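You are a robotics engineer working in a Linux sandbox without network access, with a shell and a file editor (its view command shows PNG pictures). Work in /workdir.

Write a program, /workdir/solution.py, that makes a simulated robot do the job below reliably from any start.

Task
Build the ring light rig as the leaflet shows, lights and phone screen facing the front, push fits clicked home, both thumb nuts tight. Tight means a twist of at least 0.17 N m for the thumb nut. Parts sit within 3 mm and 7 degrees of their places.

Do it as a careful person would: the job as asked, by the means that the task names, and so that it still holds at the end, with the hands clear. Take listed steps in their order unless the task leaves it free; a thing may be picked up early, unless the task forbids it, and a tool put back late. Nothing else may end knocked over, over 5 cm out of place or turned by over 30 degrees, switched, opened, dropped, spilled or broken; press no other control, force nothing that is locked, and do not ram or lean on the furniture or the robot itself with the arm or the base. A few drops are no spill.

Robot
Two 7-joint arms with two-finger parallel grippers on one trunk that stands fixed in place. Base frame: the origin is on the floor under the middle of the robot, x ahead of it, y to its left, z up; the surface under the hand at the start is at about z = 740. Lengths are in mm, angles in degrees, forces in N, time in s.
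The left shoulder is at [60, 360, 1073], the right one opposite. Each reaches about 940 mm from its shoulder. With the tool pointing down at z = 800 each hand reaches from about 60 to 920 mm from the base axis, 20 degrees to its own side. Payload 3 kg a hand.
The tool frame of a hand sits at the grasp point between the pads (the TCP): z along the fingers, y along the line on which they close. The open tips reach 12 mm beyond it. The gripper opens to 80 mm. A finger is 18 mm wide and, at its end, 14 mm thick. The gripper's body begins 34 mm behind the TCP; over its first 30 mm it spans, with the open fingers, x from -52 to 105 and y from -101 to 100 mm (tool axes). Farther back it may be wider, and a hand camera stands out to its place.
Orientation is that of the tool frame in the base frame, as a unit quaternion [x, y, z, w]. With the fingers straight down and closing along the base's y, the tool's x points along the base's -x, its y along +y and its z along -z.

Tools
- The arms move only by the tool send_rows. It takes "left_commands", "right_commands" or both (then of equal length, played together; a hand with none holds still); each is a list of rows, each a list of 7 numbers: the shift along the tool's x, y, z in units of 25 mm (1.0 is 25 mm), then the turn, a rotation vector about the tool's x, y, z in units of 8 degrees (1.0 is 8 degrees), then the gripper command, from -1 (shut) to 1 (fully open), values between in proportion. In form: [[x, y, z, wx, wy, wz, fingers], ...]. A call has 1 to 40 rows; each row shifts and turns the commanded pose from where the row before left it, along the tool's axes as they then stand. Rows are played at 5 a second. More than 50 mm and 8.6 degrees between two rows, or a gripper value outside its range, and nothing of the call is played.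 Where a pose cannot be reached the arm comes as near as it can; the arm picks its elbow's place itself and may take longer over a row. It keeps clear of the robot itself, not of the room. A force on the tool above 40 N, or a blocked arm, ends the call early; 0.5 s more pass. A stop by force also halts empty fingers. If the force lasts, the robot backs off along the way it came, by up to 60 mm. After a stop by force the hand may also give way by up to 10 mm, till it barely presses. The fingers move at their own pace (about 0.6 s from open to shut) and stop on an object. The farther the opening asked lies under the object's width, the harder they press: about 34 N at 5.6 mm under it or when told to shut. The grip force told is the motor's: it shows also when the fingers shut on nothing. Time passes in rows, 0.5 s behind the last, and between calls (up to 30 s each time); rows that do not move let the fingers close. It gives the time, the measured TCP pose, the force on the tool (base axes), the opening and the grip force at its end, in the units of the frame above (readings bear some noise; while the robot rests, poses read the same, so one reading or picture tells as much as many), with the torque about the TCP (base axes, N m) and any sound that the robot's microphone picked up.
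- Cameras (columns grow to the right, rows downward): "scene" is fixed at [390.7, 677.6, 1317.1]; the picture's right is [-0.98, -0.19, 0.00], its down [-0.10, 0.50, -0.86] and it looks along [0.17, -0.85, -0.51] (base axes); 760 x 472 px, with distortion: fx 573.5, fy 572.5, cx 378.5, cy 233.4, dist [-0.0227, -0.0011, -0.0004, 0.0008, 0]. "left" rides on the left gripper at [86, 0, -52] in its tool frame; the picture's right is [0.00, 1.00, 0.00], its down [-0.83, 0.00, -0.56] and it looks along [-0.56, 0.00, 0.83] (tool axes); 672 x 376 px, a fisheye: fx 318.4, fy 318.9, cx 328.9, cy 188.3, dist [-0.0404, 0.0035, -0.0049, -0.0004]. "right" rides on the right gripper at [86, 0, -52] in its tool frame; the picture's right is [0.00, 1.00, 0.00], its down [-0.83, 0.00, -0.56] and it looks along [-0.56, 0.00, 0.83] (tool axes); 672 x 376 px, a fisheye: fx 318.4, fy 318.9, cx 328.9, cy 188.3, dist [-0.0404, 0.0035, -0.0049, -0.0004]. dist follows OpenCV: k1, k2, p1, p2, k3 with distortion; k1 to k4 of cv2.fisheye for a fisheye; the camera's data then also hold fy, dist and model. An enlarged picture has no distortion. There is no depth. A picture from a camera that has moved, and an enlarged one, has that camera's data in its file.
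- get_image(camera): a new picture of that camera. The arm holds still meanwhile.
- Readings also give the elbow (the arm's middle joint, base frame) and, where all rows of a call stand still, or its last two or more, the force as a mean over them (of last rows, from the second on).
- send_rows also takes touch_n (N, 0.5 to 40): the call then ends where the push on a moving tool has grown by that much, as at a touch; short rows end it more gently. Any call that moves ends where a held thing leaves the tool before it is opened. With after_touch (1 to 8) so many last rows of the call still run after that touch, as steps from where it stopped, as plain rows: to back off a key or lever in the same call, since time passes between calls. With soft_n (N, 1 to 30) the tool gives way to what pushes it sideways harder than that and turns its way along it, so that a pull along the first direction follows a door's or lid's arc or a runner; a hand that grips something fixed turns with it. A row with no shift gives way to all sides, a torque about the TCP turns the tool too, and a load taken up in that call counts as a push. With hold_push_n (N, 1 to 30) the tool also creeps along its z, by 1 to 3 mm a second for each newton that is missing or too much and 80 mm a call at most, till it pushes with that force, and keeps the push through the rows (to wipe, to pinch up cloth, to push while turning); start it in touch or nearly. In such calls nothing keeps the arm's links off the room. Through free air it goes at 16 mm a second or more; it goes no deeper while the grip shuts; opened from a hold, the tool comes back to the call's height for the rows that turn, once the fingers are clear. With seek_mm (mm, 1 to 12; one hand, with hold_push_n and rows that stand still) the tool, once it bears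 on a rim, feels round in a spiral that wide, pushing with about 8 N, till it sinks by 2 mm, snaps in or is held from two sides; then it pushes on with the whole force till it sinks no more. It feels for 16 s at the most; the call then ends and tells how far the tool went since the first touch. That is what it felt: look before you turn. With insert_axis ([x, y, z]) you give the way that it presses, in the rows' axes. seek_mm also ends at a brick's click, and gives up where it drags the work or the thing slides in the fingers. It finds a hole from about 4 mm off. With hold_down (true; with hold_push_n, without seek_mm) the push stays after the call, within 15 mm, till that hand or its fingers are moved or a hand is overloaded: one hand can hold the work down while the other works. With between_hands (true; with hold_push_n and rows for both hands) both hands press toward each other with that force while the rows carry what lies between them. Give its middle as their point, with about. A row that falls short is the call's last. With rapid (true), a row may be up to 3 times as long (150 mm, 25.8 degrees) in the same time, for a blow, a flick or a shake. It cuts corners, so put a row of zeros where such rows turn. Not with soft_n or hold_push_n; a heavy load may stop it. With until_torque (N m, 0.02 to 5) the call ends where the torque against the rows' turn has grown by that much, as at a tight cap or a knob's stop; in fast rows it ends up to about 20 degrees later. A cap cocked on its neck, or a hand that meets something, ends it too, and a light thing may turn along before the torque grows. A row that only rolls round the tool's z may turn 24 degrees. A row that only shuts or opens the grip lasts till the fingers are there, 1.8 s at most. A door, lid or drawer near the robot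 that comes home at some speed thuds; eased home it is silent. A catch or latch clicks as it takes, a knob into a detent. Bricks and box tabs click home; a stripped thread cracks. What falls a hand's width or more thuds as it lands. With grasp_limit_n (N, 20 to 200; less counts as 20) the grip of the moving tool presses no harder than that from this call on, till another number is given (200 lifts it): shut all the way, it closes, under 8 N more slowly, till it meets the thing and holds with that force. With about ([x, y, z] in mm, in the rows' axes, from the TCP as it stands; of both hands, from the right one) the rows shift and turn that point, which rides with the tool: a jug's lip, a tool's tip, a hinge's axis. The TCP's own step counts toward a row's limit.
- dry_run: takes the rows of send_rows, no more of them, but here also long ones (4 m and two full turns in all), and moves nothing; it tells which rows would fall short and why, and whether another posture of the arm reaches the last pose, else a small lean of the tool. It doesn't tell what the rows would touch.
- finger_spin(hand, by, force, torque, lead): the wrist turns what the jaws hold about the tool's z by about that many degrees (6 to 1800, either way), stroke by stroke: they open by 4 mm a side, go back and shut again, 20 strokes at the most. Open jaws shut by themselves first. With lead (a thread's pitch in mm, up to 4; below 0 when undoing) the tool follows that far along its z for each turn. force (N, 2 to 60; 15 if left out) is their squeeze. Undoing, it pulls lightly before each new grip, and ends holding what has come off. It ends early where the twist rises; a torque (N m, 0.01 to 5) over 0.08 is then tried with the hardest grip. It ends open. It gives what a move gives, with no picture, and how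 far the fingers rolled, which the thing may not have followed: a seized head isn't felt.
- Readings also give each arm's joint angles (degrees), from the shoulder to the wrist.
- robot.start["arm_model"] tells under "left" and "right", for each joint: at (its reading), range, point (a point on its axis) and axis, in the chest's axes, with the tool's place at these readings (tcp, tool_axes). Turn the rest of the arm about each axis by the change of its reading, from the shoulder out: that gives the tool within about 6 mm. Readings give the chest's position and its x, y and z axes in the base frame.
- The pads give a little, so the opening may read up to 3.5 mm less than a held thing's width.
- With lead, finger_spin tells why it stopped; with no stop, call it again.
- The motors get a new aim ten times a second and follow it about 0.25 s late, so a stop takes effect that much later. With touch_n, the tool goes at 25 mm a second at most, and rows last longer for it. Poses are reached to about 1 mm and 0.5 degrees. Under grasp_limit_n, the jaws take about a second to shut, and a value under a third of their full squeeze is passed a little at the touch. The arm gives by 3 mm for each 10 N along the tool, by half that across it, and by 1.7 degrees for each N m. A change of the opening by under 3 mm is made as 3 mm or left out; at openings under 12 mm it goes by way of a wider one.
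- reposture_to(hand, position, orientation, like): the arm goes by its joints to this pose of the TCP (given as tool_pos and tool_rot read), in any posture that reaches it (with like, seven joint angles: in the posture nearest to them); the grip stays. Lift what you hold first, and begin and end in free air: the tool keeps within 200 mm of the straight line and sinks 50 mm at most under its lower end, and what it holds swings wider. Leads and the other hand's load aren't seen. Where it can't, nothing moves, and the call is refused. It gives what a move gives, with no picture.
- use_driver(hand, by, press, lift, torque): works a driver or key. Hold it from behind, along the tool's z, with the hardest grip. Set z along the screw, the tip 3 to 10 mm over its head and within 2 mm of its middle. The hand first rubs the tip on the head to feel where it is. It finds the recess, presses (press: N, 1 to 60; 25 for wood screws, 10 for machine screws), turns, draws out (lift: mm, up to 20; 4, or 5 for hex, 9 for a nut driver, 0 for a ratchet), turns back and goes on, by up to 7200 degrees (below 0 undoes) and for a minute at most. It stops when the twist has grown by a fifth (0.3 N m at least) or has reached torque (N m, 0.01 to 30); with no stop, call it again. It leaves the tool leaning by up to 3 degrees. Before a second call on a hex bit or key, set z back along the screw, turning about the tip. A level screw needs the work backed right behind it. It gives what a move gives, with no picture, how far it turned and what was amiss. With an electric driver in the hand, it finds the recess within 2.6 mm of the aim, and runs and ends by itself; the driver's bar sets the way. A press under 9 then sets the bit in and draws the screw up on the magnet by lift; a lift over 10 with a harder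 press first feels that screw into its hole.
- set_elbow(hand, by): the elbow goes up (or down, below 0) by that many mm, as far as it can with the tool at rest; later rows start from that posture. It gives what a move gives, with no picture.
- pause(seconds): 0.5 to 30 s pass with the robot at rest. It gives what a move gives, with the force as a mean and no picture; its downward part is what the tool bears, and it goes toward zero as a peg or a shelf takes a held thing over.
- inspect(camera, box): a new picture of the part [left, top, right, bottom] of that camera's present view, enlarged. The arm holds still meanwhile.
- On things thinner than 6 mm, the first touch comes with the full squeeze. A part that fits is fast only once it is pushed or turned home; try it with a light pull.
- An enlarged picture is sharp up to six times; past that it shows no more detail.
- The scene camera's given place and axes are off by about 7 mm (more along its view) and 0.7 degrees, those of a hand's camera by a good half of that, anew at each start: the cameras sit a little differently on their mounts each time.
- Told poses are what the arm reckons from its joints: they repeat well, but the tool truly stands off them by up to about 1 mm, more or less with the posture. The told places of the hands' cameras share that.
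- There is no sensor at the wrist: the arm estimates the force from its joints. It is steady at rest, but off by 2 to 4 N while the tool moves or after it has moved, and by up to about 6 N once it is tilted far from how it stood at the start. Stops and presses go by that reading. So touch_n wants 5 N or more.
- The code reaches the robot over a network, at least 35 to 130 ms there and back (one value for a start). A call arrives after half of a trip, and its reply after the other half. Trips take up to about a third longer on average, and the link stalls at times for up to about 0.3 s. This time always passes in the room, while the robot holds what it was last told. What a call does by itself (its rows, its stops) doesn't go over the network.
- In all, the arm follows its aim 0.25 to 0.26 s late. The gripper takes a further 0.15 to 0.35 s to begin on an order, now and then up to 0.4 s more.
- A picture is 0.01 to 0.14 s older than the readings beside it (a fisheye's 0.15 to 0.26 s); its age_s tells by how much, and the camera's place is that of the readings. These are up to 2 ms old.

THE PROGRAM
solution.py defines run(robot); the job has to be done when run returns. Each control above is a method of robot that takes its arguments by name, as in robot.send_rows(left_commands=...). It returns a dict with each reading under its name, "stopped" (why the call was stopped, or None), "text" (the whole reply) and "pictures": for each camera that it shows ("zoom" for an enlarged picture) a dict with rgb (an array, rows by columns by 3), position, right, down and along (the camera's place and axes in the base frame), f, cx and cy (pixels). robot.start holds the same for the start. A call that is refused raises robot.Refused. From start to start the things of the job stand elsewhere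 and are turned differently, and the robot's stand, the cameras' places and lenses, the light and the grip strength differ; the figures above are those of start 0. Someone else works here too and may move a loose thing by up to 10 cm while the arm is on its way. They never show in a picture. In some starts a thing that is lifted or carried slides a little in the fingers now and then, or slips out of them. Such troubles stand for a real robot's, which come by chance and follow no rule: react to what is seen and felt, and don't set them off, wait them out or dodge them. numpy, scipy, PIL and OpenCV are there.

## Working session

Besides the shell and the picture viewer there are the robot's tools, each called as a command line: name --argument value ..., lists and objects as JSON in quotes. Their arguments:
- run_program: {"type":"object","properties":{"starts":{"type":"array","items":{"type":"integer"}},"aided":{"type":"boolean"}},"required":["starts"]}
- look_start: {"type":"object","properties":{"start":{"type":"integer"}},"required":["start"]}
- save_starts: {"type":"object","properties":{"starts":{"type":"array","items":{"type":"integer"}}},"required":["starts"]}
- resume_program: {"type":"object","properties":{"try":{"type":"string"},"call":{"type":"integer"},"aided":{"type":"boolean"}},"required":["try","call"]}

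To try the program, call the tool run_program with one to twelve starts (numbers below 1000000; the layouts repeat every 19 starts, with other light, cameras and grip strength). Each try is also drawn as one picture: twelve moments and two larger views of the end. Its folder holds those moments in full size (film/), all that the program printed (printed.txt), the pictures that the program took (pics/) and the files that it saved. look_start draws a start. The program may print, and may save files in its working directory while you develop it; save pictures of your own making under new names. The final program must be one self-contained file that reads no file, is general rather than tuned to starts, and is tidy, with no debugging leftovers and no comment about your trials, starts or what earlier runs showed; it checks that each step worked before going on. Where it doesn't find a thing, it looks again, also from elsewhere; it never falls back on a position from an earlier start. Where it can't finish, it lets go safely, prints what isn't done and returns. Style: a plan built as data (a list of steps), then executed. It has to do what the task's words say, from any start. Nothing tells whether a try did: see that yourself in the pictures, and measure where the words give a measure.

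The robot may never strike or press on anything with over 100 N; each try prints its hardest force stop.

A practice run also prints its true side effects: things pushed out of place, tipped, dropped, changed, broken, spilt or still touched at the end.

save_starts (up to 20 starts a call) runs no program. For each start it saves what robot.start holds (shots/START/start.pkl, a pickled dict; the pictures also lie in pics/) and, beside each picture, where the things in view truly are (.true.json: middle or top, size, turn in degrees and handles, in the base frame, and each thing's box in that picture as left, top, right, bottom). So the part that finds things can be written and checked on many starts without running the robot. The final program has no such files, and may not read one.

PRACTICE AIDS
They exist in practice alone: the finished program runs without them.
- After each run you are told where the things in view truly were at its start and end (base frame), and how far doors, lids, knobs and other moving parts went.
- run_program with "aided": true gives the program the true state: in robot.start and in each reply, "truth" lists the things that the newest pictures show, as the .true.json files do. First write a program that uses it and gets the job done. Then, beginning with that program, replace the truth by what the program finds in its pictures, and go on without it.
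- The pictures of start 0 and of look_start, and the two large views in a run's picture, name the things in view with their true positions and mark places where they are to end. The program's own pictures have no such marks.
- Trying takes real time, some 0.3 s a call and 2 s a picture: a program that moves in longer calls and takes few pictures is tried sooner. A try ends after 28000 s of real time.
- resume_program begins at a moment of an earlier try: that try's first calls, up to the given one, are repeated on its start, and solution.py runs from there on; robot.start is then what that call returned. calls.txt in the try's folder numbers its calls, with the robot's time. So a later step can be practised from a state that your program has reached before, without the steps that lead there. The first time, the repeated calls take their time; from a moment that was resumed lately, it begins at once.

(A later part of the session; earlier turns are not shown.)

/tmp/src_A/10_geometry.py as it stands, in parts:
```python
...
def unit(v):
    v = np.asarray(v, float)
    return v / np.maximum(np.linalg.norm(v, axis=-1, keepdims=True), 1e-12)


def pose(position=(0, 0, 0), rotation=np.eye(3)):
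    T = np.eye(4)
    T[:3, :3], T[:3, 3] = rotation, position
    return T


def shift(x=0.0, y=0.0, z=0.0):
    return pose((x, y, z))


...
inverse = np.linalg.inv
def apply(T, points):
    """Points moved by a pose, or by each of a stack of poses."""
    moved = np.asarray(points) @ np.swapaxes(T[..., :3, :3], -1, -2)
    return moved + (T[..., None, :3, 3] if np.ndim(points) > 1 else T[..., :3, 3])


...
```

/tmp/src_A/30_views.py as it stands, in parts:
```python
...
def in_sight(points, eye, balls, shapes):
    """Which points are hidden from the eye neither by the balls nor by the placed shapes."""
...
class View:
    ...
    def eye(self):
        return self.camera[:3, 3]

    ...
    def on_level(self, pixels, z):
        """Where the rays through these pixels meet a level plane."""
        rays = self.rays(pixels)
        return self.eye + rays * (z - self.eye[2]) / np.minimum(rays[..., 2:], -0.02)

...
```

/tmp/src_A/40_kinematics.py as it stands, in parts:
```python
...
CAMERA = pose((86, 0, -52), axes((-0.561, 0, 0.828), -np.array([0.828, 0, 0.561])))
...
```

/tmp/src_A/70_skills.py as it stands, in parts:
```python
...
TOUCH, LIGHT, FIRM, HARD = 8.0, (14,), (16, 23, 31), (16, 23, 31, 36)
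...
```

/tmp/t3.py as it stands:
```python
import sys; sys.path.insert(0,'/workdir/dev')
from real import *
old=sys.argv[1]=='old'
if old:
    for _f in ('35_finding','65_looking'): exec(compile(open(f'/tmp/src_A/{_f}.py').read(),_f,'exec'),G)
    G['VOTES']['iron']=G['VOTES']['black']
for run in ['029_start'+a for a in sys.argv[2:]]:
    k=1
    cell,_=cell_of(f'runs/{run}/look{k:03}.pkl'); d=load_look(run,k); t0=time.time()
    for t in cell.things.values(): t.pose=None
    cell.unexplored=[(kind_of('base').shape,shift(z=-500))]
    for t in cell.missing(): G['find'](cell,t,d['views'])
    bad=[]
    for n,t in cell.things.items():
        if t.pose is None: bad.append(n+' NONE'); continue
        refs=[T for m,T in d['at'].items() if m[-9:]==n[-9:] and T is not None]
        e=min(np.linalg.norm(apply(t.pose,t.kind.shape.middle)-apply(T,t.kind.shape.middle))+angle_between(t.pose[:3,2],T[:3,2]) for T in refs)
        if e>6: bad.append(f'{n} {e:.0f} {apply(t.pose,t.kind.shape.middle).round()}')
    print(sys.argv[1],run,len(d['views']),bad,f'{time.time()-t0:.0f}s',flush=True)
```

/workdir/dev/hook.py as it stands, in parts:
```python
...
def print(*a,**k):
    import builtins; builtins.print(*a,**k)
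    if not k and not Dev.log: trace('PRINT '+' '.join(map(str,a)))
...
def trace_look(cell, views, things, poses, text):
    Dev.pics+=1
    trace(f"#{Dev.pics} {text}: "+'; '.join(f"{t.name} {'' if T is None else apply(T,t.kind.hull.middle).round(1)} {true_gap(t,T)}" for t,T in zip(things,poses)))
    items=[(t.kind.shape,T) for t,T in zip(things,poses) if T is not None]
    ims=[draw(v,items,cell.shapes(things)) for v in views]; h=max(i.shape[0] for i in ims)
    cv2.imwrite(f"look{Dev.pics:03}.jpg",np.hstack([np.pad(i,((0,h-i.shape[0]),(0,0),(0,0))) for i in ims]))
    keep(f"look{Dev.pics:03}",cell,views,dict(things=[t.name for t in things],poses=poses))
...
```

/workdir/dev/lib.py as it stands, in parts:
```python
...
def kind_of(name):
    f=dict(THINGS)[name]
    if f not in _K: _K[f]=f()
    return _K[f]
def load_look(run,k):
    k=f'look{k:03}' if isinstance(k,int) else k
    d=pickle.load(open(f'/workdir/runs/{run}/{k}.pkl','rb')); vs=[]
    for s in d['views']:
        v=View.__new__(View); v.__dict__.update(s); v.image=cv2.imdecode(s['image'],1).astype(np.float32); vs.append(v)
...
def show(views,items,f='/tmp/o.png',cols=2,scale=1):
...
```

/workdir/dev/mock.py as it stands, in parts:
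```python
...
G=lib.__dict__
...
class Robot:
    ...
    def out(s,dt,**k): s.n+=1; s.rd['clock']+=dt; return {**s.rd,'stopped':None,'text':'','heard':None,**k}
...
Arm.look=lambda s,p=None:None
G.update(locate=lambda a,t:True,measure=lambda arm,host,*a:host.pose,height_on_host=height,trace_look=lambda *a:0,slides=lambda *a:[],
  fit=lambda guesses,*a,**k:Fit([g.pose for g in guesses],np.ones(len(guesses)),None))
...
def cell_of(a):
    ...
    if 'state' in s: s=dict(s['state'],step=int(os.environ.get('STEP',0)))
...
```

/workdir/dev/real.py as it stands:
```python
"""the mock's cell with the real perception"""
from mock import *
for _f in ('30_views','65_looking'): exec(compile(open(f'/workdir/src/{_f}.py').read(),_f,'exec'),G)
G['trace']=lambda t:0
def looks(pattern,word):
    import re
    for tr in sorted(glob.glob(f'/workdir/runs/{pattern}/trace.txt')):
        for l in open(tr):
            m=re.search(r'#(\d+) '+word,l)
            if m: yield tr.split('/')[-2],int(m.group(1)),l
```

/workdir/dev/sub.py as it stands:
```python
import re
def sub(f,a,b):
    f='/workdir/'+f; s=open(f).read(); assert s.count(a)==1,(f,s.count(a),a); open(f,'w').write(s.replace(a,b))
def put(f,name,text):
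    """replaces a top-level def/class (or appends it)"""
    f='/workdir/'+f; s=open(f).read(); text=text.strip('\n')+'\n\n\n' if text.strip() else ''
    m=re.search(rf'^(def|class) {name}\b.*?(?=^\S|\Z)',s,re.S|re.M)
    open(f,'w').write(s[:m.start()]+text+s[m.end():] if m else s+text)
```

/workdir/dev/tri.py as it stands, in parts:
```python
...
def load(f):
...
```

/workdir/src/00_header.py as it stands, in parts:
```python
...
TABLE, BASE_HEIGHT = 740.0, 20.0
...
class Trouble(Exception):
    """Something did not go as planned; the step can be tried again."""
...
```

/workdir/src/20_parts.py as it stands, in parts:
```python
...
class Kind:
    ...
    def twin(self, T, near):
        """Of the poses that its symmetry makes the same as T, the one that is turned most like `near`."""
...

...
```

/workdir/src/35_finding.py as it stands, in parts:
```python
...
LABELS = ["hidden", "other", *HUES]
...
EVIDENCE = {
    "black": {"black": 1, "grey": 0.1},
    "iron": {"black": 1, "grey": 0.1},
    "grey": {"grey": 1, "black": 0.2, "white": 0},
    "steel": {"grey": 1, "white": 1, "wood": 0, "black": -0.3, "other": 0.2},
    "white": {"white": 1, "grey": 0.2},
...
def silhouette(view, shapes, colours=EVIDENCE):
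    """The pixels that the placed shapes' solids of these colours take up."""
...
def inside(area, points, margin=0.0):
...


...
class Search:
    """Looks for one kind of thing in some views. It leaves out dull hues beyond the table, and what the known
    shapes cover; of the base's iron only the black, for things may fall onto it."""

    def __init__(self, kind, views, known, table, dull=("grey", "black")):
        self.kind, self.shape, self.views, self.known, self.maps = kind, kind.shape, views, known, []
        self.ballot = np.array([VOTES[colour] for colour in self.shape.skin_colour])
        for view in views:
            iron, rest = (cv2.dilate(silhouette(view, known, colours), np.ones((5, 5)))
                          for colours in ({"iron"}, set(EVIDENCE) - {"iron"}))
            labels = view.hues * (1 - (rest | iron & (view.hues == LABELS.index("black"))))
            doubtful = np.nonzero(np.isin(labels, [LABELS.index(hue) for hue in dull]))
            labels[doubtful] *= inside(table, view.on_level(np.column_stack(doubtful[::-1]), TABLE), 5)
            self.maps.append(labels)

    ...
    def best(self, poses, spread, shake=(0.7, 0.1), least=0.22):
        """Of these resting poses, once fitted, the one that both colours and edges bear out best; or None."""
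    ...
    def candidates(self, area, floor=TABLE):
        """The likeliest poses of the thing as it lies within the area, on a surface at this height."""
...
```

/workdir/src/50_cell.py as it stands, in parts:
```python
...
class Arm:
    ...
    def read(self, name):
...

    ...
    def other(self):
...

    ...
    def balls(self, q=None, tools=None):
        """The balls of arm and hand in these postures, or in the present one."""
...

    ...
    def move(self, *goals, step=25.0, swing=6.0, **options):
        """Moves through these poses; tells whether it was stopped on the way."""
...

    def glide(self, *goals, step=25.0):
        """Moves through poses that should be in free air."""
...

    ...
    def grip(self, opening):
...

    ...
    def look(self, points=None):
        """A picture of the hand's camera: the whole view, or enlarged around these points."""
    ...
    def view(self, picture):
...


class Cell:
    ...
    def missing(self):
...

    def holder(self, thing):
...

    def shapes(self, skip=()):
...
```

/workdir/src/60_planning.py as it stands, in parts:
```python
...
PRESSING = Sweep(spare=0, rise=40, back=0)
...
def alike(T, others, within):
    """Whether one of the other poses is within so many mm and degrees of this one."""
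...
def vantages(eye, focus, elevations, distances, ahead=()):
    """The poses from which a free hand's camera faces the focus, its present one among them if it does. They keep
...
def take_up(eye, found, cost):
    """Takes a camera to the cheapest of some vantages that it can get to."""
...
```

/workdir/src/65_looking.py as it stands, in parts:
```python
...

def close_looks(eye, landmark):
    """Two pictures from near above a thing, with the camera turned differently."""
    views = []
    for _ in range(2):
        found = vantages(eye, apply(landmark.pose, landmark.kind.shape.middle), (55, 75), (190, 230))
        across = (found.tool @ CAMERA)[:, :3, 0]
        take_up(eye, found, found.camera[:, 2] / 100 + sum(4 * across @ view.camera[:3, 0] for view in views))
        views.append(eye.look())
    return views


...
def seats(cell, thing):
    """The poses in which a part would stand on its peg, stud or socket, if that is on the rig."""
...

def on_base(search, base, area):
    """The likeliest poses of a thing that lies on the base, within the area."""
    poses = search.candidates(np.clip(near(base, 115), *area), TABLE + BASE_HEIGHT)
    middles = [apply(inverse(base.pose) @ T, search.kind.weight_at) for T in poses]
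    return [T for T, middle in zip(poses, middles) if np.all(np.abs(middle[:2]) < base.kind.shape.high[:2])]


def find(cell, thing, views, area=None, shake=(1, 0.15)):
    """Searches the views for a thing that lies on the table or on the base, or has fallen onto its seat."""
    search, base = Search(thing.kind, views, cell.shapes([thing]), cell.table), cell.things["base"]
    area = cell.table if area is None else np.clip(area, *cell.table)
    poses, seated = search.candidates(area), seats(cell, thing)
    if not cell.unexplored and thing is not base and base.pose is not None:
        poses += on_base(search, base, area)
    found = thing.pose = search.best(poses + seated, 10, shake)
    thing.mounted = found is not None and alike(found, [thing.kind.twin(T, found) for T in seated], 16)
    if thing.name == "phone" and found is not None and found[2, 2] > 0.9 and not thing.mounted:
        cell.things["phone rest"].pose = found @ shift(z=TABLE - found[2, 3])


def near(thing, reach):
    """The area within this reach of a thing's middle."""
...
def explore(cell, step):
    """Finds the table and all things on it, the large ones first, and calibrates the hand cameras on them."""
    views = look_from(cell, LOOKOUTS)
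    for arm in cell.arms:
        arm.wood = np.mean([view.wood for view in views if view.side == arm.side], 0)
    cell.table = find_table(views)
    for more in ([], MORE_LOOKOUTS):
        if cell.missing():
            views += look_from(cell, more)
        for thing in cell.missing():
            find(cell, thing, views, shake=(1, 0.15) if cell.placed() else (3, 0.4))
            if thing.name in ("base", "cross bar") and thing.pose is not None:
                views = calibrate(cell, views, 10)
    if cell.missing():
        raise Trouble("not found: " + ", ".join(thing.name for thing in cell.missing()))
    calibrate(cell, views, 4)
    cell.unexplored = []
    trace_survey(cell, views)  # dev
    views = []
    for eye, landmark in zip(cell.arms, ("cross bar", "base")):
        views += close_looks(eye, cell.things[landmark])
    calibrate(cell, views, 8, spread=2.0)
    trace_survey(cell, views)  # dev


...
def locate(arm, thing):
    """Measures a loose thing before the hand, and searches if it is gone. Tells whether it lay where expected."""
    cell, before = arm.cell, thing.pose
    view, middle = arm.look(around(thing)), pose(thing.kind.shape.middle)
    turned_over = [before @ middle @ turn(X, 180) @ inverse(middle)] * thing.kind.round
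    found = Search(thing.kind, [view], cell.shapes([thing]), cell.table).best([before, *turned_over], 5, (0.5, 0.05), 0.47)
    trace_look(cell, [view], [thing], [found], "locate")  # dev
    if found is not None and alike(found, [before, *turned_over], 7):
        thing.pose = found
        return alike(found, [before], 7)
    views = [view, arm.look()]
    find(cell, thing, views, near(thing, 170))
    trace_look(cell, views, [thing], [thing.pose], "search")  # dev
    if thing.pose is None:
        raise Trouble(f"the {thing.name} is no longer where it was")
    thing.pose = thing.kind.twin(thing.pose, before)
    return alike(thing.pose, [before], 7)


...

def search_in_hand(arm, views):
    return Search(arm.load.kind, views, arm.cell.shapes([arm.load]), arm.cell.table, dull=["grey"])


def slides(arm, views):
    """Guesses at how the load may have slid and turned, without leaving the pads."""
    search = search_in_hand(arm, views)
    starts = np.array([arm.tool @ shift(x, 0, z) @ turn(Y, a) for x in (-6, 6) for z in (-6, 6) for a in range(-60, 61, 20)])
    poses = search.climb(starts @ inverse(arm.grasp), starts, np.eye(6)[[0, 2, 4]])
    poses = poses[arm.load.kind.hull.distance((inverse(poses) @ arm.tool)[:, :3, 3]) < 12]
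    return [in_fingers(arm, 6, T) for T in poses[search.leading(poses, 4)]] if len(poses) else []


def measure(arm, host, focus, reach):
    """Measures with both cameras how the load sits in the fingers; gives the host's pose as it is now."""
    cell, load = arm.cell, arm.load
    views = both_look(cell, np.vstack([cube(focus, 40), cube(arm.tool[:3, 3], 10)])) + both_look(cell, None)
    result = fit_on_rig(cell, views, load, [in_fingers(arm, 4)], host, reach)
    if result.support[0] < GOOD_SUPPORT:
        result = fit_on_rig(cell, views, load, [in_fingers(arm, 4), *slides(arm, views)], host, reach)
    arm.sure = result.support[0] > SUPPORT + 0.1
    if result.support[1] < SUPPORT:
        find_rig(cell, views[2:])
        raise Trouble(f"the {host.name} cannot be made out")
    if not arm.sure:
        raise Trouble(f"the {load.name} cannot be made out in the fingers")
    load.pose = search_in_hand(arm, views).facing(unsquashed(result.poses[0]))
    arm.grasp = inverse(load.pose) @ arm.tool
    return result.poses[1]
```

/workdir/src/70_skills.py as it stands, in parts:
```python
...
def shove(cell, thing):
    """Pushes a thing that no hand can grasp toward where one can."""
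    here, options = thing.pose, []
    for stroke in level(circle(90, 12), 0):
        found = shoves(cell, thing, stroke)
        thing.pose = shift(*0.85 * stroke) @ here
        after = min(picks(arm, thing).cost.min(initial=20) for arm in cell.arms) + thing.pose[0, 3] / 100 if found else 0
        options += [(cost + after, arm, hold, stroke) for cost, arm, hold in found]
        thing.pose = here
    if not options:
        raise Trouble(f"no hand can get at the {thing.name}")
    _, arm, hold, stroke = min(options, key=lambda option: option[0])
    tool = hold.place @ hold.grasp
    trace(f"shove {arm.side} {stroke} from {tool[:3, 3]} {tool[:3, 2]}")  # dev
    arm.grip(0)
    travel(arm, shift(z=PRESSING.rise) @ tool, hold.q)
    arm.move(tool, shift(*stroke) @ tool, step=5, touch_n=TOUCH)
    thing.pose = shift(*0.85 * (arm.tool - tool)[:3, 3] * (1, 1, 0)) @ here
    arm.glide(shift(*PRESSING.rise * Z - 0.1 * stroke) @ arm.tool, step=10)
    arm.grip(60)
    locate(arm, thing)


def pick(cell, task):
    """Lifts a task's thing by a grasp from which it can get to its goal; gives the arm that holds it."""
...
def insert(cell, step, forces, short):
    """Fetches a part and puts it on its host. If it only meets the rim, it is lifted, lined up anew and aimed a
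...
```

```bash
cd /workdir && cat > /tmp/t.py <<'E'
import sys; sys.path.insert(0,'/workdir/dev')
from real import *
run,k,name=sys.argv[1],int(sys.argv[2]),sys.argv[3]
cell,_=cell_of(f'runs/{run}/look{k:03}.pkl'); d=load_look(run,k)
G['DEBUG']=True
cell.unexplored=[(kind_of('base').shape,shift(z=-500))]*(k==1)
thing=cell.things[name]; print('was',thing.pose is not None and apply(thing.pose,thing.kind.shape.middle),'base',cell.things['base'].pose[:3,3]); thing.pose=None; t=time.time()
G['find'](cell,thing,d['views']); print(time.time()-t, thing.pose is not None and apply(thing.pose,thing.kind.shape.middle), [ (t['centre'],t['yaw']) for t in d['truth'] if name in t['name']])
s=G['Search'](thing.kind,d['views'],cell.shapes([thing]),cell.table)
pal=np.array([(0,0,0),(255,0,255),(60,120,180),(60,60,60),(150,150,150),(255,255,255),(0,0,255),(255,0,0),(0,255,255),(200,150,255)],np.uint8)
cv2.imwrite('/tmp/a.png',np.vstack([np.hstack([pal[s.maps[i]],d['views'][i].image[...,::-1].astype(np.uint8)]) for i in (1,3,4)]))
E
export OMP_NUM_THREADS=1 OPENBLAS_NUM_THREADS=1; python3 /tmp/t.py 029_start21 1 column
```

```text
was [ 476.51 -416.4   802.  ] base [ 673.44 -245.86  740.  ]
    [ 600.92 -289.07  802.  ] [0. 0. 1.] 80 1079 0.57 0.16 24
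    [ 601.6  -283.76  802.  ] [0. 0. 1.] 27 1239 0.65 0.14 22
    [ 600.5  -292.86  802.  ] [0. 0. 1.] 80 1088 0.54 0.15 24
    [ 600.58 -283.22  802.  ] [0. 0. 1.] 4 1112 0.65 0.18 34
    [ 600.42 -283.85  802.  ] [0. 0. 1.] 24 1195 0.62 0.14 22
    [ 600.87 -288.23  802.  ] [0. 0. 1.] 82 1059 0.58 0.17 26
    [ 595.51 -249.17  752.  ] [0. 1. 0.] -177 1133 0.79 0.20 42
2.092787981033325 False [([478.0, -417.0, 802.0], -86.0)]
```

View /tmp/a.png

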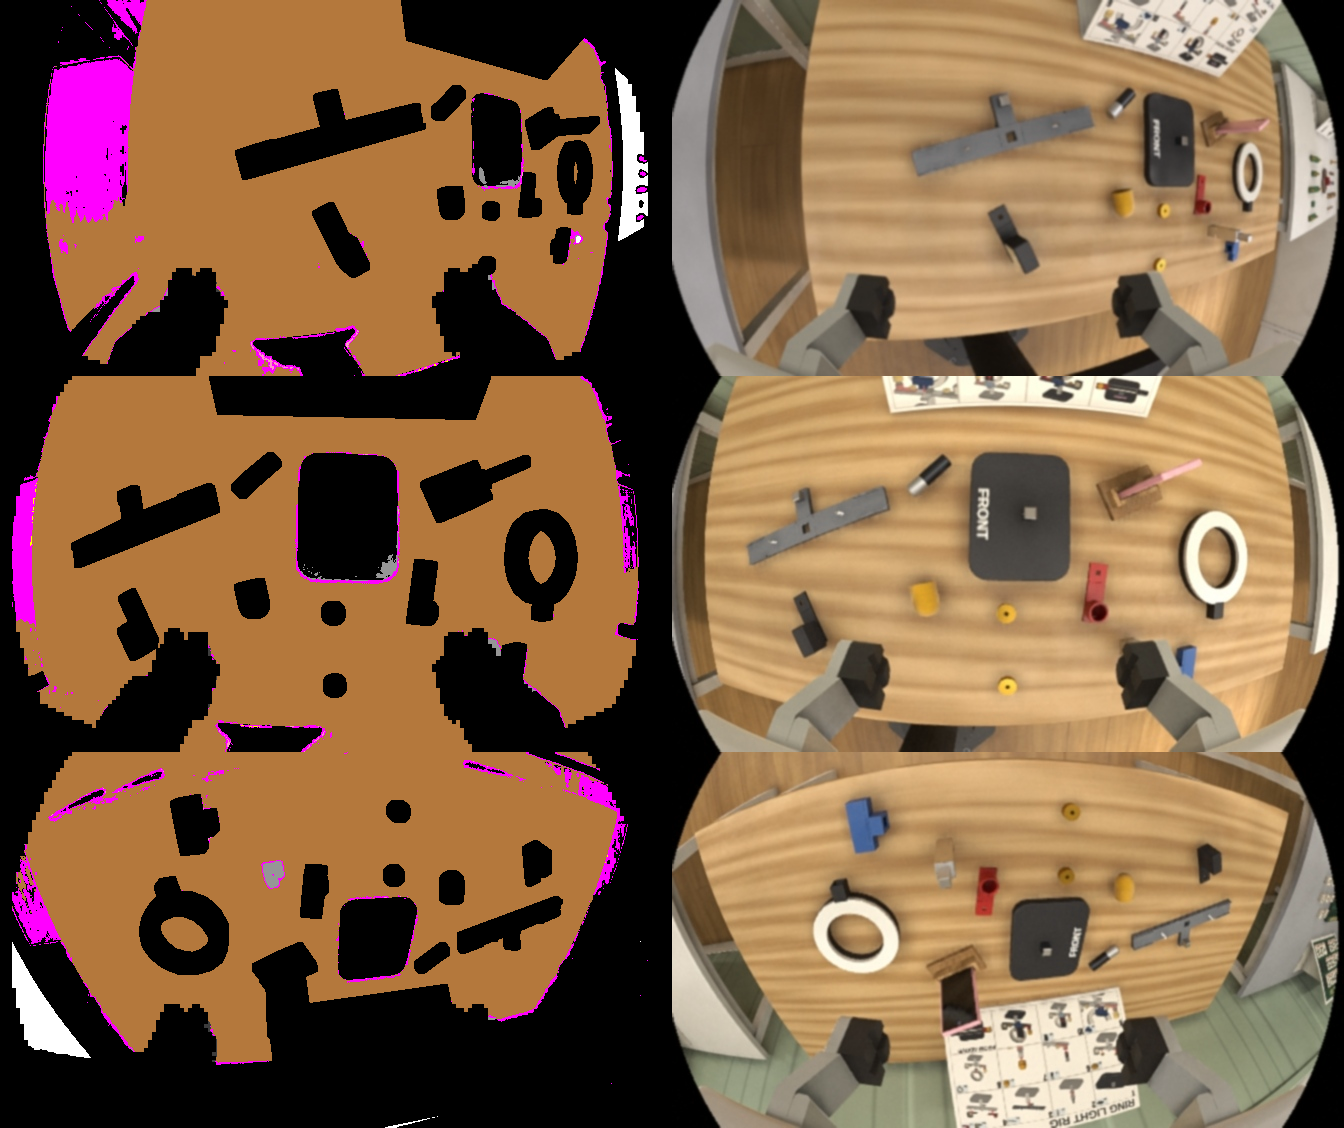

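```bash
cd /workdir && cat > /tmp/ed.py <<'E'
from sub import *
F,C,P,L,S,R=('src/%s.py'%n for n in('35_finding','50_cell','60_planning','65_looking','70_skills','80_plan'))
sub(F,'''    """Looks for one kind of thing in some views. It leaves out dull hues beyond the table, and what the known
    shapes cover; of the base's iron only the black, for things may fall onto it."""

    def __init__(self, kind, views, known, table, dull=("grey", "black")):
''','''    """Looks for one kind of thing in some views. It leaves out grey beyond the table and what the known shapes
    cover; of solids whose colour is a backdrop for the thing, only the black."""

    def __init__(self, kind, views, known, table, backdrop=()):
''')
sub(F,'''            iron, rest = (cv2.dilate(silhouette(view, known, colours), np.ones((5, 5)))
                          for colours in ({"iron"}, set(EVIDENCE) - {"iron"}))
            labels = view.hues * (1 - (rest | iron & (view.hues == LABELS.index("black"))))
            doubtful = np.nonzero(np.isin(labels, [LABELS.index(hue) for hue in dull]))
            labels[doubtful] *= inside(table, view.on_level(np.column_stack(doubtful[::-1]), TABLE), 5)
''','''            behind, covered = (cv2.dilate(silhouette(view, known, colours), np.ones((5, 5)))
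                               for colours in (backdrop, set(EVIDENCE) - set(backdrop)))
            labels = view.hues * (1 - (covered | behind & (view.hues == LABELS.index("black"))))
            grey = np.nonzero(labels == LABELS.index("grey"))
            labels[grey] *= inside(table, view.on_level(np.column_stack(grey[::-1]), TABLE), 5)
''')
put(L,'on_base','''
def on_base(cell, thing, views, area, rival):
    """The pose of a thing that lies on the base within the area, unless a rival pose is borne out better."""
    search, base = Search(thing.kind, views, cell.shapes([thing]), cell.table, ["iron"]), cell.things["base"]
    poses = [T for T in search.candidates(np.clip(near(base, 115), *area), TABLE + BASE_HEIGHT)
             if np.all(np.abs(apply(inverse(base.pose) @ T, thing.kind.weight_at)) < base.kind.shape.high + 200 * Z)]
    found = search.best(poses, 10, least=0.3)
    if found is None or rival is None:
        return rival if found is None else found
    return search.best([rival, found], 3)
''')
put(L,'find','''
def find(cell, thing, views, area=None, shake=(1, 0.15)):
    """Searches the views for a thing that lies on the table or on the base, or has fallen onto its seat."""
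    search, seated = Search(thing.kind, views, cell.shapes([thing]), cell.table), seats(cell, thing)
    area = cell.table if area is None else np.clip(area, *cell.table)
    found = search.best(search.candidates(area) + seated, 10, shake)
    if cell.things["base"].mounted:
        found = on_base(cell, thing, views, area, found)
    thing.pose, thing.mounted = found, found is not None and alike(found, [thing.kind.twin(T, found) for T in seated], 16)
    if thing.name == "phone" and found is not None and found[2, 2] > 0.9 and not thing.mounted:
        cell.things["phone rest"].pose = found @ shift(z=TABLE - found[2, 3])
''')
put(L,'search_in_hand','')
sub(L,'search = search_in_hand(arm, views)','search = Search(arm.load.kind, views, arm.cell.shapes([arm.load]), arm.cell.table)')
sub(L,'search_in_hand(arm, views).facing','Search(load.kind, views, cell.shapes([load]), cell.table).facing')
E
PYTHONPATH=dev python3 /tmp/ed.py
cat > /tmp/t4.py <<'E'
import sys; sys.path.insert(0,'/workdir/dev')
from real import *
# all searches of batch A
def err(t,truth):
    if t.pose is None: return 'NONE'
    n=G['TRUE_NAME'].get(t.name,t.name); m=apply(t.pose,t.kind.hull.middle)
    return [round(np.linalg.norm(m-u['centre'])) for u in truth if u['name']==n]
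for run,k,l in looks('029*','search'):
    cell,_=cell_of(f'runs/{run}/look{k:03}.pkl'); d=load_look(run,k); t=cell.things[d['things'][0]]; t0=time.time()
    before=load_look(run,k-1)['at'][t.name]; old=err(t,d['truth']); t.pose=before
    G['find'](cell,t,d['views'],G['near'](t,170)); print(run[9:],k,t.name,old,err(t,d['truth']),t.mounted,f'{time.time()-t0:.0f}s',flush=True)
E
cat > /tmp/t5.py <<'E'
import sys; sys.path.insert(0,'/workdir/dev')
from real import *
exec(open('/tmp/t4.py').read().split('# all searches of batch A')[1].split('for run')[0])
for run,k,l in looks('029*','survey'):
    if k<3: continue
    cell,_=cell_of(f'runs/{run}/look{k:03}.pkl'); d=load_look(run,k); t0=time.time(); out=[]
    for t in cell.things.values():
        if t.kind.pinches and not t.mounted and not cell.holder(t):
            keep=t.pose; old=err(t,d['truth']); t.pose=None; G['find'](cell,t,d['views']); new=err(t,d['truth'])
            if new=='NONE' or min(new)>4 or t.mounted: out.append((t.name,old,new,t.mounted))
            t.pose=keep; t.mounted=False
    print(run[9:],k,len(d['views']),out,f'{time.time()-t0:.0f}s',flush=True)
E
export OMP_NUM_THREADS=1 OPENBLAS_NUM_THREADS=1; (python3 /tmp/t5.py > /tmp/o1.txt 2>&1 &) ; python3 /tmp/t4.py 2>&1 | cut -c1-200; python3 /tmp/t3.py new 18 21 31 6 | cut -c1-200; sleep 45; cat /tmp/o1.txt | cut -c1-400
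```

```text
17 35 microphone [713] NONE False 1s
17 37 microphone [746] NONE False 1s
17 39 microphone NONE NONE False 0s
17 42 microphone [704] NONE False 0s
17 44 microphone NONE NONE False 1s
17 47 microphone NONE NONE False 1s
17 50 microphone NONE NONE False 1s
18 33 microphone [0] [0] False 1s
19 41 foam windshield [1] [1] False 1s
20 46 ring light [2] [24] False 1s
21 22 cross bar [1] [1] False 2s
21 74 phone [7] [6] False 2s
26 25 first thumb nut [166, 1] [166, 1] False 1s
30 49 foam windshield NONE NONE False 1s
31 36 foam windshield [2] [2] False 1s
6 36 foam windshield [1] [1] False 1s
new 029_start18 5 ['first thumb nut 180 [506.  20. 748.]'] 19s
new 029_start21 5 [] 20s
new 029_start31 5 [] 20s
new 029_start6 5 [] 20s
17 33 5 [] 16s
17 40 5 [] 15s
17 45 5 [('microphone', [735], [735], False)] 12s
17 48 5 [] 15s
19 29 5 [] 13s
20 48 5 [] 7s
24 24 5 [] 14s
26 14 5 [] 22s
28 24 5 [('phone', [1], [855], False)] 14s
```

```bash
cd /workdir && export OMP_NUM_THREADS=1 OPENBLAS_NUM_THREADS=1; sed -i 's/for i in (1,3,4)/for i in range(len(s.maps))[-3:] if s.maps[i].shape[0]<400/' /tmp/t.py; python3 /tmp/t.py 029_start20 46 "ring light"; python3 /tmp/t.py 029_start17 45 microphone;  python3 /tmp/t.py 029_start28 24 phone; grep -n "#45\|#46\|#47" runs/029_start20/trace.txt | cut -c1-200
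```

```text
was [ 683.79 -644.76  752.  ] base [ 725.4  -230.81  740.  ]
    [ 684.65 -649.79  752.  ] [ 0. -1.  0.] -69 26648 0.60 0.81 17087
    [ 684.18 -648.08  752.  ] [ 0. -1.  0.] -77 26459 0.59 0.81 17149
    [ 688.   -654.74  752.  ] [ 0. -1.  0.] -43 26959 0.62 0.81 17327
    [ 683.82 -644.77  752.  ] [ 0. -1.  0.] -92 26538 0.59 0.84 18291
    [ 694.65 -658.09  752.  ] [ 0. -1.  0.] -10 25913 0.59 0.81 16773
    [ 704.24 -656.19  752.  ] [ 0. -1.  0.] 33 27148 0.62 0.84 18599
    [ 699.98 -658.    752.  ] [ 0. -1.  0.] 13 25449 0.57 0.82 16788
    [ 735.02 -233.54  954.5 ] [0. 0. 1.] -106 0 0.00 0.00 0
    [ 735.02 -233.54  958.5 ] [0. 0. 1.] -106 0 0.00 0.00 0
    [ 735.02 -233.54  962.5 ] [0. 0. 1.] -106 0 0.00 0.00 0
    [ 735.02 -233.54  966.5 ] [0. 0. 1.] -106 0 0.00 0.00 0
    [ 735.02 -233.54  970.5 ] [0. 0. 1.] -106 0 0.00 0.00 0
    [ 735.02 -233.54  974.5 ] [0. 0. 1.] -106 0 0.00 0.00 0
1.5579681396484375 [ 704.24 -656.19  752.  ] [([682.0, -646.0, 752.0], -92.0)]
was [ 821.92 -751.76  775.5 ] base [575.33 -19.11 740.  ]
    [ 821.63 -751.47  775.5 ] [-0.  0. -1.] 153 468 0.58 0.26 22
    [ 821.68 -751.41  775.5 ] [-0.  0. -1.] 166 466 0.58 0.26 22
    [810.66 545.88 775.5 ] [-0.  0. -1.] 173 250 0.55 0.30 15
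    [ 924.33 -741.21  775.5 ] [-0.  0. -1.] -172 143 0.41 0.31 8
    [874.11 538.98 775.5 ] [-0.  0. -1.] 179 76 0.24 0.28 4
    [874.21 539.07 775.5 ] [-0.  0. -1.] 157 69 0.22 0.28 4
    [ 979.47 -741.51  775.5 ] [-0.  0. -1.] 168 62 0.29 0.24 3
    [647.23  87.27 903.5 ] [0. 0. 1.] -123 -26 -0.03 0.30 -3
    [647.02  85.46 907.5 ] [0. 0. 1.] -120 -51 -0.06 0.23 -3
    [646.3   86.67 911.5 ] [0. 0. 1.] -120 -119 -0.12 0.24 -7
    [647.29  87.22 915.5 ] [0. 0. 1.] -121 -185 -0.17 0.22 -10
    [647.27  82.56 919.5 ] [0. 0. 1.] -122 -197 -0.16 0.21 -9
    [647.7  83.5 923.5] [0. 0. 1.] -121 -264 -0.19 0.23 -14
    [647.33  84.81 927.5 ] [0. 0. 1.] -119 -359 -0.24 0.24 -21
    [620.4  -36.08 770.85] [ 0. -1.  0.] 152 390 0.98 0.23 20
    [620.34 -36.03 770.85] [ 0. -1.  0.] 152 386 0.98 0.23 20
    [620.34 -36.01 770.85] [ 0. -1.  0.] 152 386 0.98 0.24 20
    [596.44 -43.23 770.85] [ 0. -1.  0.] -126 363 0.92 0.27 26
    [601.02 -31.05 770.85] [ 0. -1.  0.] -158 324 1.00 0.28 24
    [589.03 -65.61 770.85] [ 0. -1.  0.] -65 355 0.93 0.26 23
    [598.77 -41.37 770.85] [ 0. -1.  0.] -136 363 0.93 0.30 31
3.8186423778533936 [ 821.63 -751.47  775.5 ] [([635.0, 61.0, 882.0], -121.0), ([627.0, -43.0, 771.0], 129.0)]
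was [ 740.76 -388.83  823.  ] base [ 752.03 -114.23  740.  ]
    [941.31 441.49 823.  ] [0. 0. 1.] 3 119 0.57 0.39 17
    [939.97 439.83 823.  ] [0. 0. 1.] 3 114 0.53 0.40 17
    [1003.57  430.5   823.  ] [0. 0. 1.] -4 96 0.55 0.39 13
    [1003.32  430.32  823.  ] [0. 0. 1.] -3 94 0.54 0.39 13
    [939.93 439.76 823.  ] [0. 0. 1.] 3 114 0.53 0.40 17
    [1002.53  429.2   823.  ] [0. 0. 1.] -3 95 0.52 0.39 13
    [939.95 443.62 823.  ] [0. 0. 1.] 8 111 0.55 0.31 10
2.4475080966949463 [941.31 441.49 823.  ] [([808.0, -35.0, 884.0], -120.0), ([741.0, -390.0, 823.0], -87.0), ([661.0, -23.0, 751.0], -119.0), ([632.0, -400.0, 753.0], 105.0), ([741.0, -390.0, 755.0], -87.0)]
447:[531 t1189] #45 locate: ring light  NONE
448:[532 t1189] #46 search: ring light [ 683.8 -644.8  752. ] vs truth [1.8 1.2 0. ] (z [740.0, 764.0] yaw -92.0 tilt 90)
453:[537 t1199] #47 locate: ring light [ 683.9 -647.   752. ] vs truth [ 1.9 -1.   0. ] (z [740.0, 764.0] yaw -92.0 tilt 90)
```

```bash
cd /workdir && cat > /tmp/ed.py <<'E'
from sub import *
F,C,P,L,S,R=('src/%s.py'%n for n in('35_finding','50_cell','60_planning','65_looking','70_skills','80_plan'))
sub(F,'''It leaves out grey beyond the table and what the known shapes
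    cover; of solids whose colour is a backdrop for the thing, only the black."""

    def __init__(self, kind, views, known, table, backdrop=()):
''','''It leaves out dull hues beyond the table and what the known shapes
    cover; of solids whose colour is a backdrop for the thing, only the black."""

    def __init__(self, kind, views, known, table, dull=("grey",), backdrop=()):
''')
sub(F,'''            grey = np.nonzero(labels == LABELS.index("grey"))
            labels[grey] *= inside(table, view.on_level(np.column_stack(grey[::-1]), TABLE), 5)
''','''            doubtful = np.nonzero(np.isin(labels, [LABELS.index(hue) for hue in dull]))
            labels[doubtful] *= inside(table, view.on_level(np.column_stack(doubtful[::-1]), TABLE), 5)
''')
sub(L,'cell.table, ["iron"])','cell.table, backdrop=["iron"])')
sub(L,'search, seated = Search(thing.kind, views, cell.shapes([thing]), cell.table), seats(cell, thing)','search, seated = Search(thing.kind, views, cell.shapes([thing]), cell.table, ("grey", "black")), seats(cell, thing)')
E
PYTHONPATH=dev python3 /tmp/ed.py; export OMP_NUM_THREADS=1 OPENBLAS_NUM_THREADS=1; python3 /tmp/t.py 029_start17 45 microphone | grep -v " 9[012].\.5";  python3 /tmp/t.py 029_start28 24 phone; python3 - <<'E'
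import cv2,numpy as np
a=cv2.imread('/tmp/a.png'); b=cv2.imread('/workdir/runs/029_start20/look046.jpg'); c=cv2.imread('/workdir/runs/029_start28/look024.jpg')
cv2.imwrite('/tmp/b.png',np.vstack([c[:752],b]))
E
```

```text
was [ 821.92 -751.76  775.5 ] base [575.33 -19.11 740.  ]
    [620.4  -36.08 770.85] [ 0. -1.  0.] 152 390 0.98 0.23 20
    [620.34 -36.03 770.85] [ 0. -1.  0.] 152 386 0.98 0.23 20
    [620.34 -36.01 770.85] [ 0. -1.  0.] 152 386 0.98 0.24 20
    [596.44 -43.23 770.85] [ 0. -1.  0.] -126 363 0.92 0.27 26
    [601.02 -31.05 770.85] [ 0. -1.  0.] -158 324 1.00 0.28 24
    [589.03 -65.61 770.85] [ 0. -1.  0.] -65 355 0.93 0.26 23
    [598.77 -41.37 770.85] [ 0. -1.  0.] -136 363 0.93 0.30 31
2.2573587894439697 False [([635.0, 61.0, 882.0], -121.0), ([627.0, -43.0, 771.0], 129.0)]
was [ 740.76 -388.83  823.  ] base [ 752.03 -114.23  740.  ]
    [ 741.38 -388.8   823.  ] [0. 0. 1.] -86 1701 0.46 0.55 513
    [ 740.21 -387.01  823.  ] [0. 0. 1.] 94 -127 -0.03 0.52 -34
    [ 728.54 -392.09  823.  ] [0. 0. 1.] 121 -1258 -0.46 0.26 -104
    [ 727.35 -405.94  823.  ] [0. 0. 1.] -143 -1806 -0.41 0.21 -90
    [ 730.17 -406.67  823.  ] [0. 0. 1.] -164 -2056 -0.45 0.19 -81
    [ 713.29 -393.63  823.  ] [0. 0. 1.] 125 -2259 -0.86 0.31 -267
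    [ 678.57 -600.41  744.55] [ 0. -1.  0.] 91 -2804 -0.98 0.17 -77
2.1950817108154297 [ 741.38 -388.8   823.  ] [([808.0, -35.0, 884.0], -120.0), ([741.0, -390.0, 823.0], -87.0), ([661.0, -23.0, 751.0], -119.0), ([632.0, -400.0, 753.0], 105.0), ([741.0, -390.0, 755.0], -87.0)]
```

View /tmp/b.png

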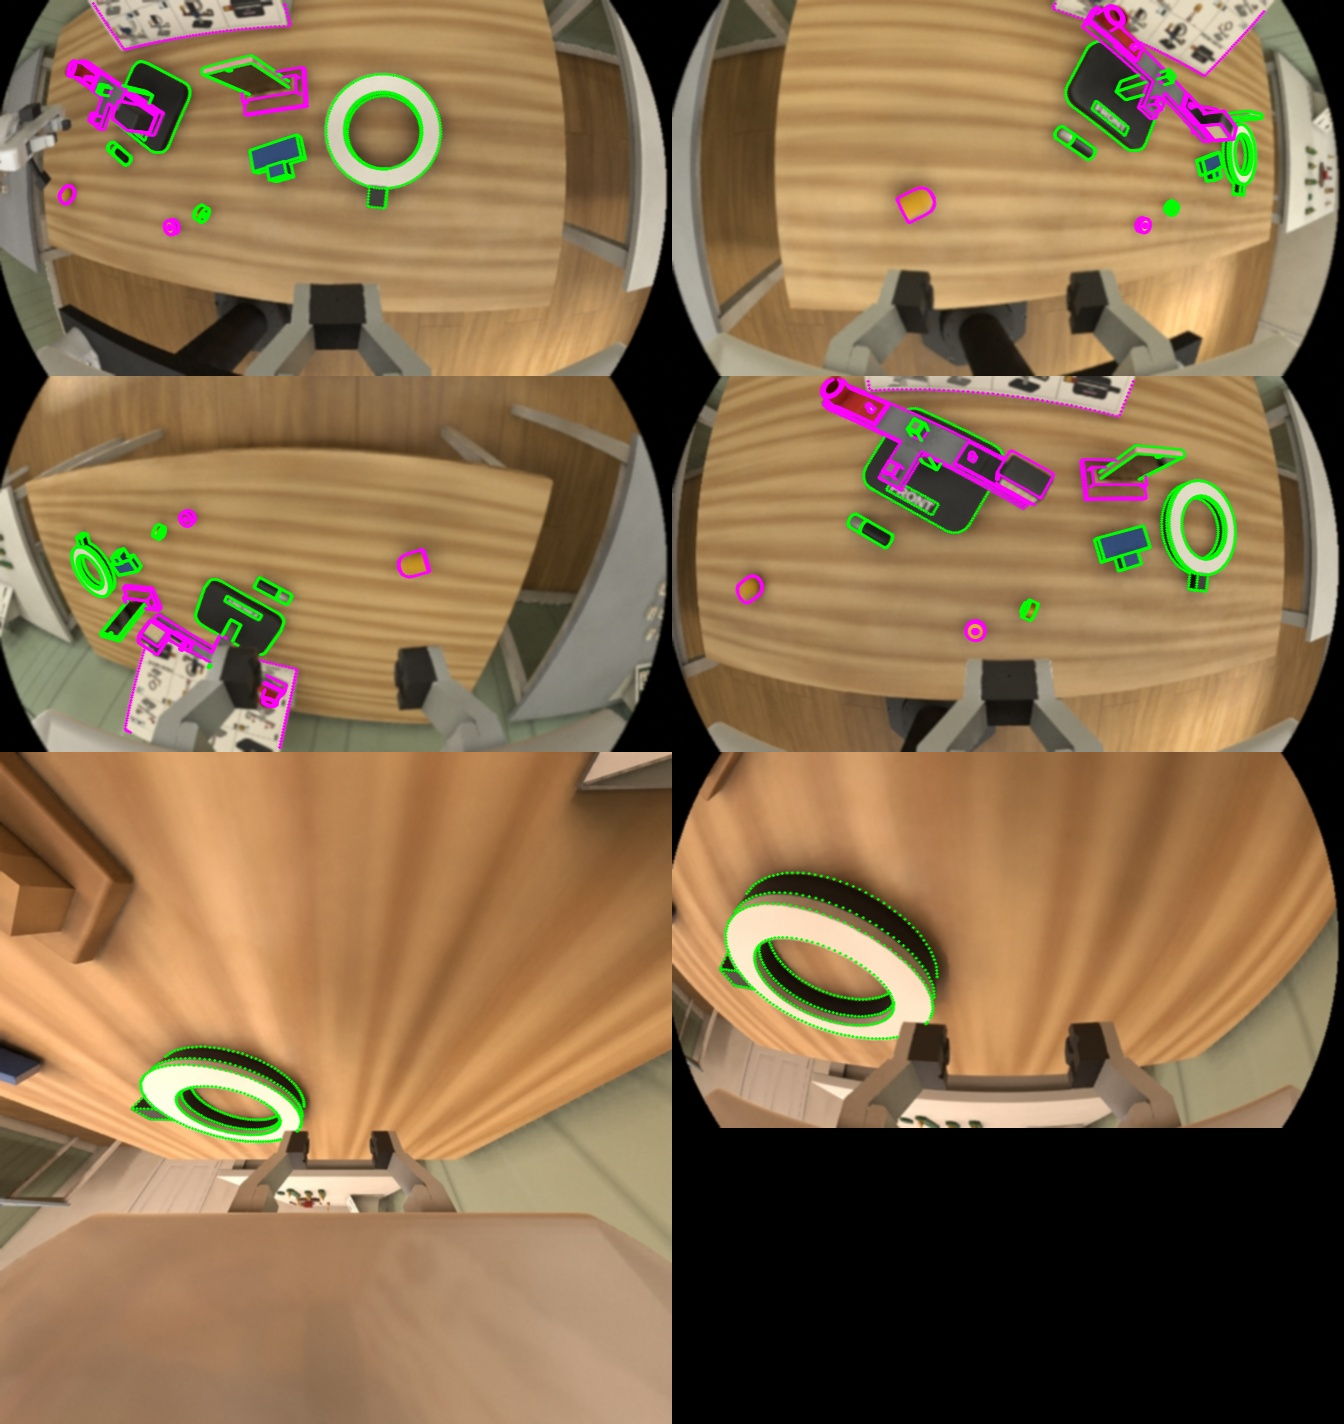

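```bash
cd /workdir && cat > /tmp/ed.py <<'E'
from sub import *
F,C,P,L,S,R=('src/%s.py'%n for n in('35_finding','50_cell','60_planning','65_looking','70_skills','80_plan'))
put(P,'watch','''
def blindness(eye, found, focus, subjects):
    """For each of some vantages a cost that grows the less it shows of these things near the focus."""
    cameras, which = np.unique(found.camera.round(), axis=0, return_inverse=True)
    busy, shapes, cost = eye.other.balls(), eye.cell.shapes(), 0
    for thing in subjects:
        points = apply(thing.pose, thing.kind.hull.skin + thing.kind.hull.skin_normal)
        points = points[np.argsort(np.linalg.norm(points - focus, axis=1))[:300]]
        seen = np.array([in_sight(points[::max(1, len(points) // 40)], camera, busy, shapes).mean() for camera in cameras])
        cost -= 1.5 * np.log(0.01 + seen[which])
    return cost


def watch(eye, focus, subjects, ahead=()):
    """Takes a free hand's camera to where it sees these things near the focus, from another side than the other
    hand's camera does."""
    found, first = vantages(eye, focus, (12, 28, 48), (220, 320, 450), ahead), unit((eye.other.tool @ CAMERA)[:3, 3] - focus)
    cost = np.linalg.norm(found.camera - focus, axis=1) / 200 + 1 / (1.01 - (unit(found.camera - focus) @ first) ** 2)
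    take_up(eye, found, cost + blindness(eye, found, focus, subjects))
''')
put(L,'close_looks','''
def close_looks(eye, thing):
    """Two pictures from near above a thing, with the camera turned differently."""
    views, focus = [], apply(thing.pose, thing.kind.shape.middle)
    for _ in range(2):
        found = vantages(eye, focus, (55, 75), (190, 230))
        across = (found.tool @ CAMERA)[:, :3, 0]
        cost = found.camera[:, 2] / 100 + sum(4 * across @ view.camera[:3, 0] for view in views)
        take_up(eye, found, cost + blindness(eye, found, focus, [thing]))
        views.append(eye.look())
    return views
''')
put(L,'on_base','''
def on_base(search, base, area):
    """The likeliest poses of a thing that lies on the base, within the area."""
    poses = search.candidates(np.clip(near(base, 115), *area), TABLE + BASE_HEIGHT)
    middles = [apply(inverse(base.pose) @ T, search.kind.weight_at) for T in poses]
    return [T for T, middle in zip(poses, middles) if np.all(np.abs(middle[:2]) < base.kind.shape.high[:2])]
''')
put(L,'find','''
def find(cell, thing, views, area=None, shake=(1, 0.15), ghosts=()):
    """Searches the views for a thing that lies on the table or on the base, or has fallen onto its seat. Ghosts are
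    poses in which it was seen by mistake."""
    known, base = cell.shapes([thing]) + [(thing.kind.hull, T) for T in ghosts], cell.things["base"]
    area, seated = cell.table if area is None else np.clip(area, *cell.table), seats(cell, thing)
    search = Search(thing.kind, views, known, cell.table, ("grey", "black"))
    found = search.best(search.candidates(area) + seated, 10, shake)
    if base.mounted:
        search = Search(thing.kind, views, known, cell.table, ("grey", "black"), backdrop=["iron"])
        found = search.best(on_base(search, base, area) + [found] * (found is not None), 10, shake)
    thing.pose, thing.mounted = found, found is not None and alike(found, [thing.kind.twin(T, found) for T in seated], 16)
    if thing.name == "phone" and found is not None and found[2, 2] > 0.9 and not thing.mounted:
        cell.things["phone rest"].pose = found @ shift(z=TABLE - found[2, 3])


def look_closer(eye, thing):
    """Finds a thing anew from near above where it seems to be."""
    views = close_looks(eye, thing)
    find(eye.cell, thing, views, near(thing, 120))
    trace_look(eye.cell, views, [thing], [thing.pose], "closer")  # dev


def recover(cell, thing, views):
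    """Searches views from afar for a lost thing, until a closer look bears out what they show."""
    ghosts = []
    while thing.pose is None and len(ghosts) < 3:
        find(cell, thing, views, ghosts=ghosts)
        if thing.pose is None:
            return
        ghosts.append(thing.pose)
        look_closer(min(cell.arms, key=lambda arm: (bool(arm.load), abs(arm.model.shoulder[1] - thing.pose[1, 3]))), thing)
''')
sub(L,'''        for thing in cell.missing():
            find(cell, thing, views)
        trace_survey''','''        for thing in cell.missing():
            recover(cell, thing, views)
        trace_survey''')
sub(L,'''    if thing.pose is None:
        raise Trouble(f"the {thing.name} is no longer where it was")
''','''    if thing.pose is not None and not alike(thing.kind.twin(thing.pose, before), [before], 20):
        look_closer(arm, thing)
    if thing.pose is None:
        raise Trouble(f"the {thing.name} is no longer where it was")
''')
sub(S,'''    arm.move(tool, shift(*stroke) @ tool, step=5, touch_n=TOUCH)
    thing.pose = shift(*0.85 * (arm.tool - tool)[:3, 3] * (1, 1, 0)) @ here
    arm.glide(shift(*PRESSING.rise * Z - 0.1 * stroke) @ arm.tool, step=10)
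    arm.grip(60)
    locate(arm, thing)
''','''    arm.move(tool, shift(*stroke) @ tool, step=5, touch_n=TOUCH)
    thing.pose = shift(*0.85 * (arm.tool - tool)[:3, 3] * (1, 1, 0)) @ here
    arm.glide(shift(*PRESSING.rise * Z - 0.1 * stroke) @ arm.tool, step=10)
    arm.grip(60)
    look_closer(arm, thing)
    if thing.pose is None:
        raise Trouble(f"the {thing.name} has rolled away")
''')
E
PYTHONPATH=dev python3 /tmp/ed.py; export OMP_NUM_THREADS=1 OPENBLAS_NUM_THREADS=1; (python3 /tmp/t5.py > /tmp/o1.txt 2>&1 &) ; python3 /tmp/t4.py 2>&1 | cut -c1-200; python3 /tmp/t3.py new 18 21 31 6 19 20| cut -c1-200; sleep 10; cat /tmp/o1.txt | cut -c1-400
```

```text
17 35 microphone [713] NONE False 1s
17 37 microphone [746] NONE False 1s
17 39 microphone NONE NONE False 1s
17 42 microphone [704] NONE False 1s
17 44 microphone NONE NONE False 1s
17 47 microphone NONE NONE False 1s
17 50 microphone NONE NONE False 1s
18 33 microphone [0] [0] False 1s
19 41 foam windshield [1] [1] False 1s
20 46 ring light [2] [25] False 2s
21 22 cross bar [1] [1] False 2s
21 74 phone [7] [6] False 2s
26 25 first thumb nut [166, 1] [166, 1] False 1s
30 49 foam windshield NONE NONE False 1s
31 36 foam windshield [2] [2] False 1s
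6 36 foam windshield [1] [1] False 1s
new 029_start18 5 ['first thumb nut 180 [506.  20. 748.]'] 22s
new 029_start21 5 [] 23s
new 029_start31 5 [] 25s
new 029_start6 5 [] 24s
new 029_start19 5 [] 23s
new 029_start20 5 [] 23s
17 33 5 [] 17s
17 40 5 [] 17s
17 45 5 [('microphone', [735], [28], False)] 12s
17 48 5 [] 18s
19 29 5 [] 17s
20 48 5 [] 9s
24 24 5 [] 18s
26 14 5 [] 26s
28 24 5 [] 16s
```

```bash
cd /workdir && sed -i 's/G.update(locate=lambda a,t:True,/G.update(look_closer=lambda a,t:0,locate=lambda a,t:True,/' dev/mock.py && export OMP_NUM_THREADS=1 OPENBLAS_NUM_THREADS=1; ls states | tr '\n' ' '; (python3 dev/mock.py 0 1 2 3 4 > /tmp/o1.txt 2>&1 &) ; python3 dev/mock.py 5 6 7 8 9 > /tmp/o2.txt 2>&1; sleep 20; cat /tmp/o1.txt /tmp/o2.txt | cut -c1-330
```

```text
0.pkl 1.pkl 10.pkl 11.pkl 12.pkl 13.pkl 14.pkl 15.pkl 16.pkl 2.pkl 3.pkl 4.pkl 5.pkl 6.pkl 7.pkl 8.pkl 9.pkl 
Still running in the background as job /tmp/bash_jobs.1000/75c8d87e4685 (pid 11082).
```

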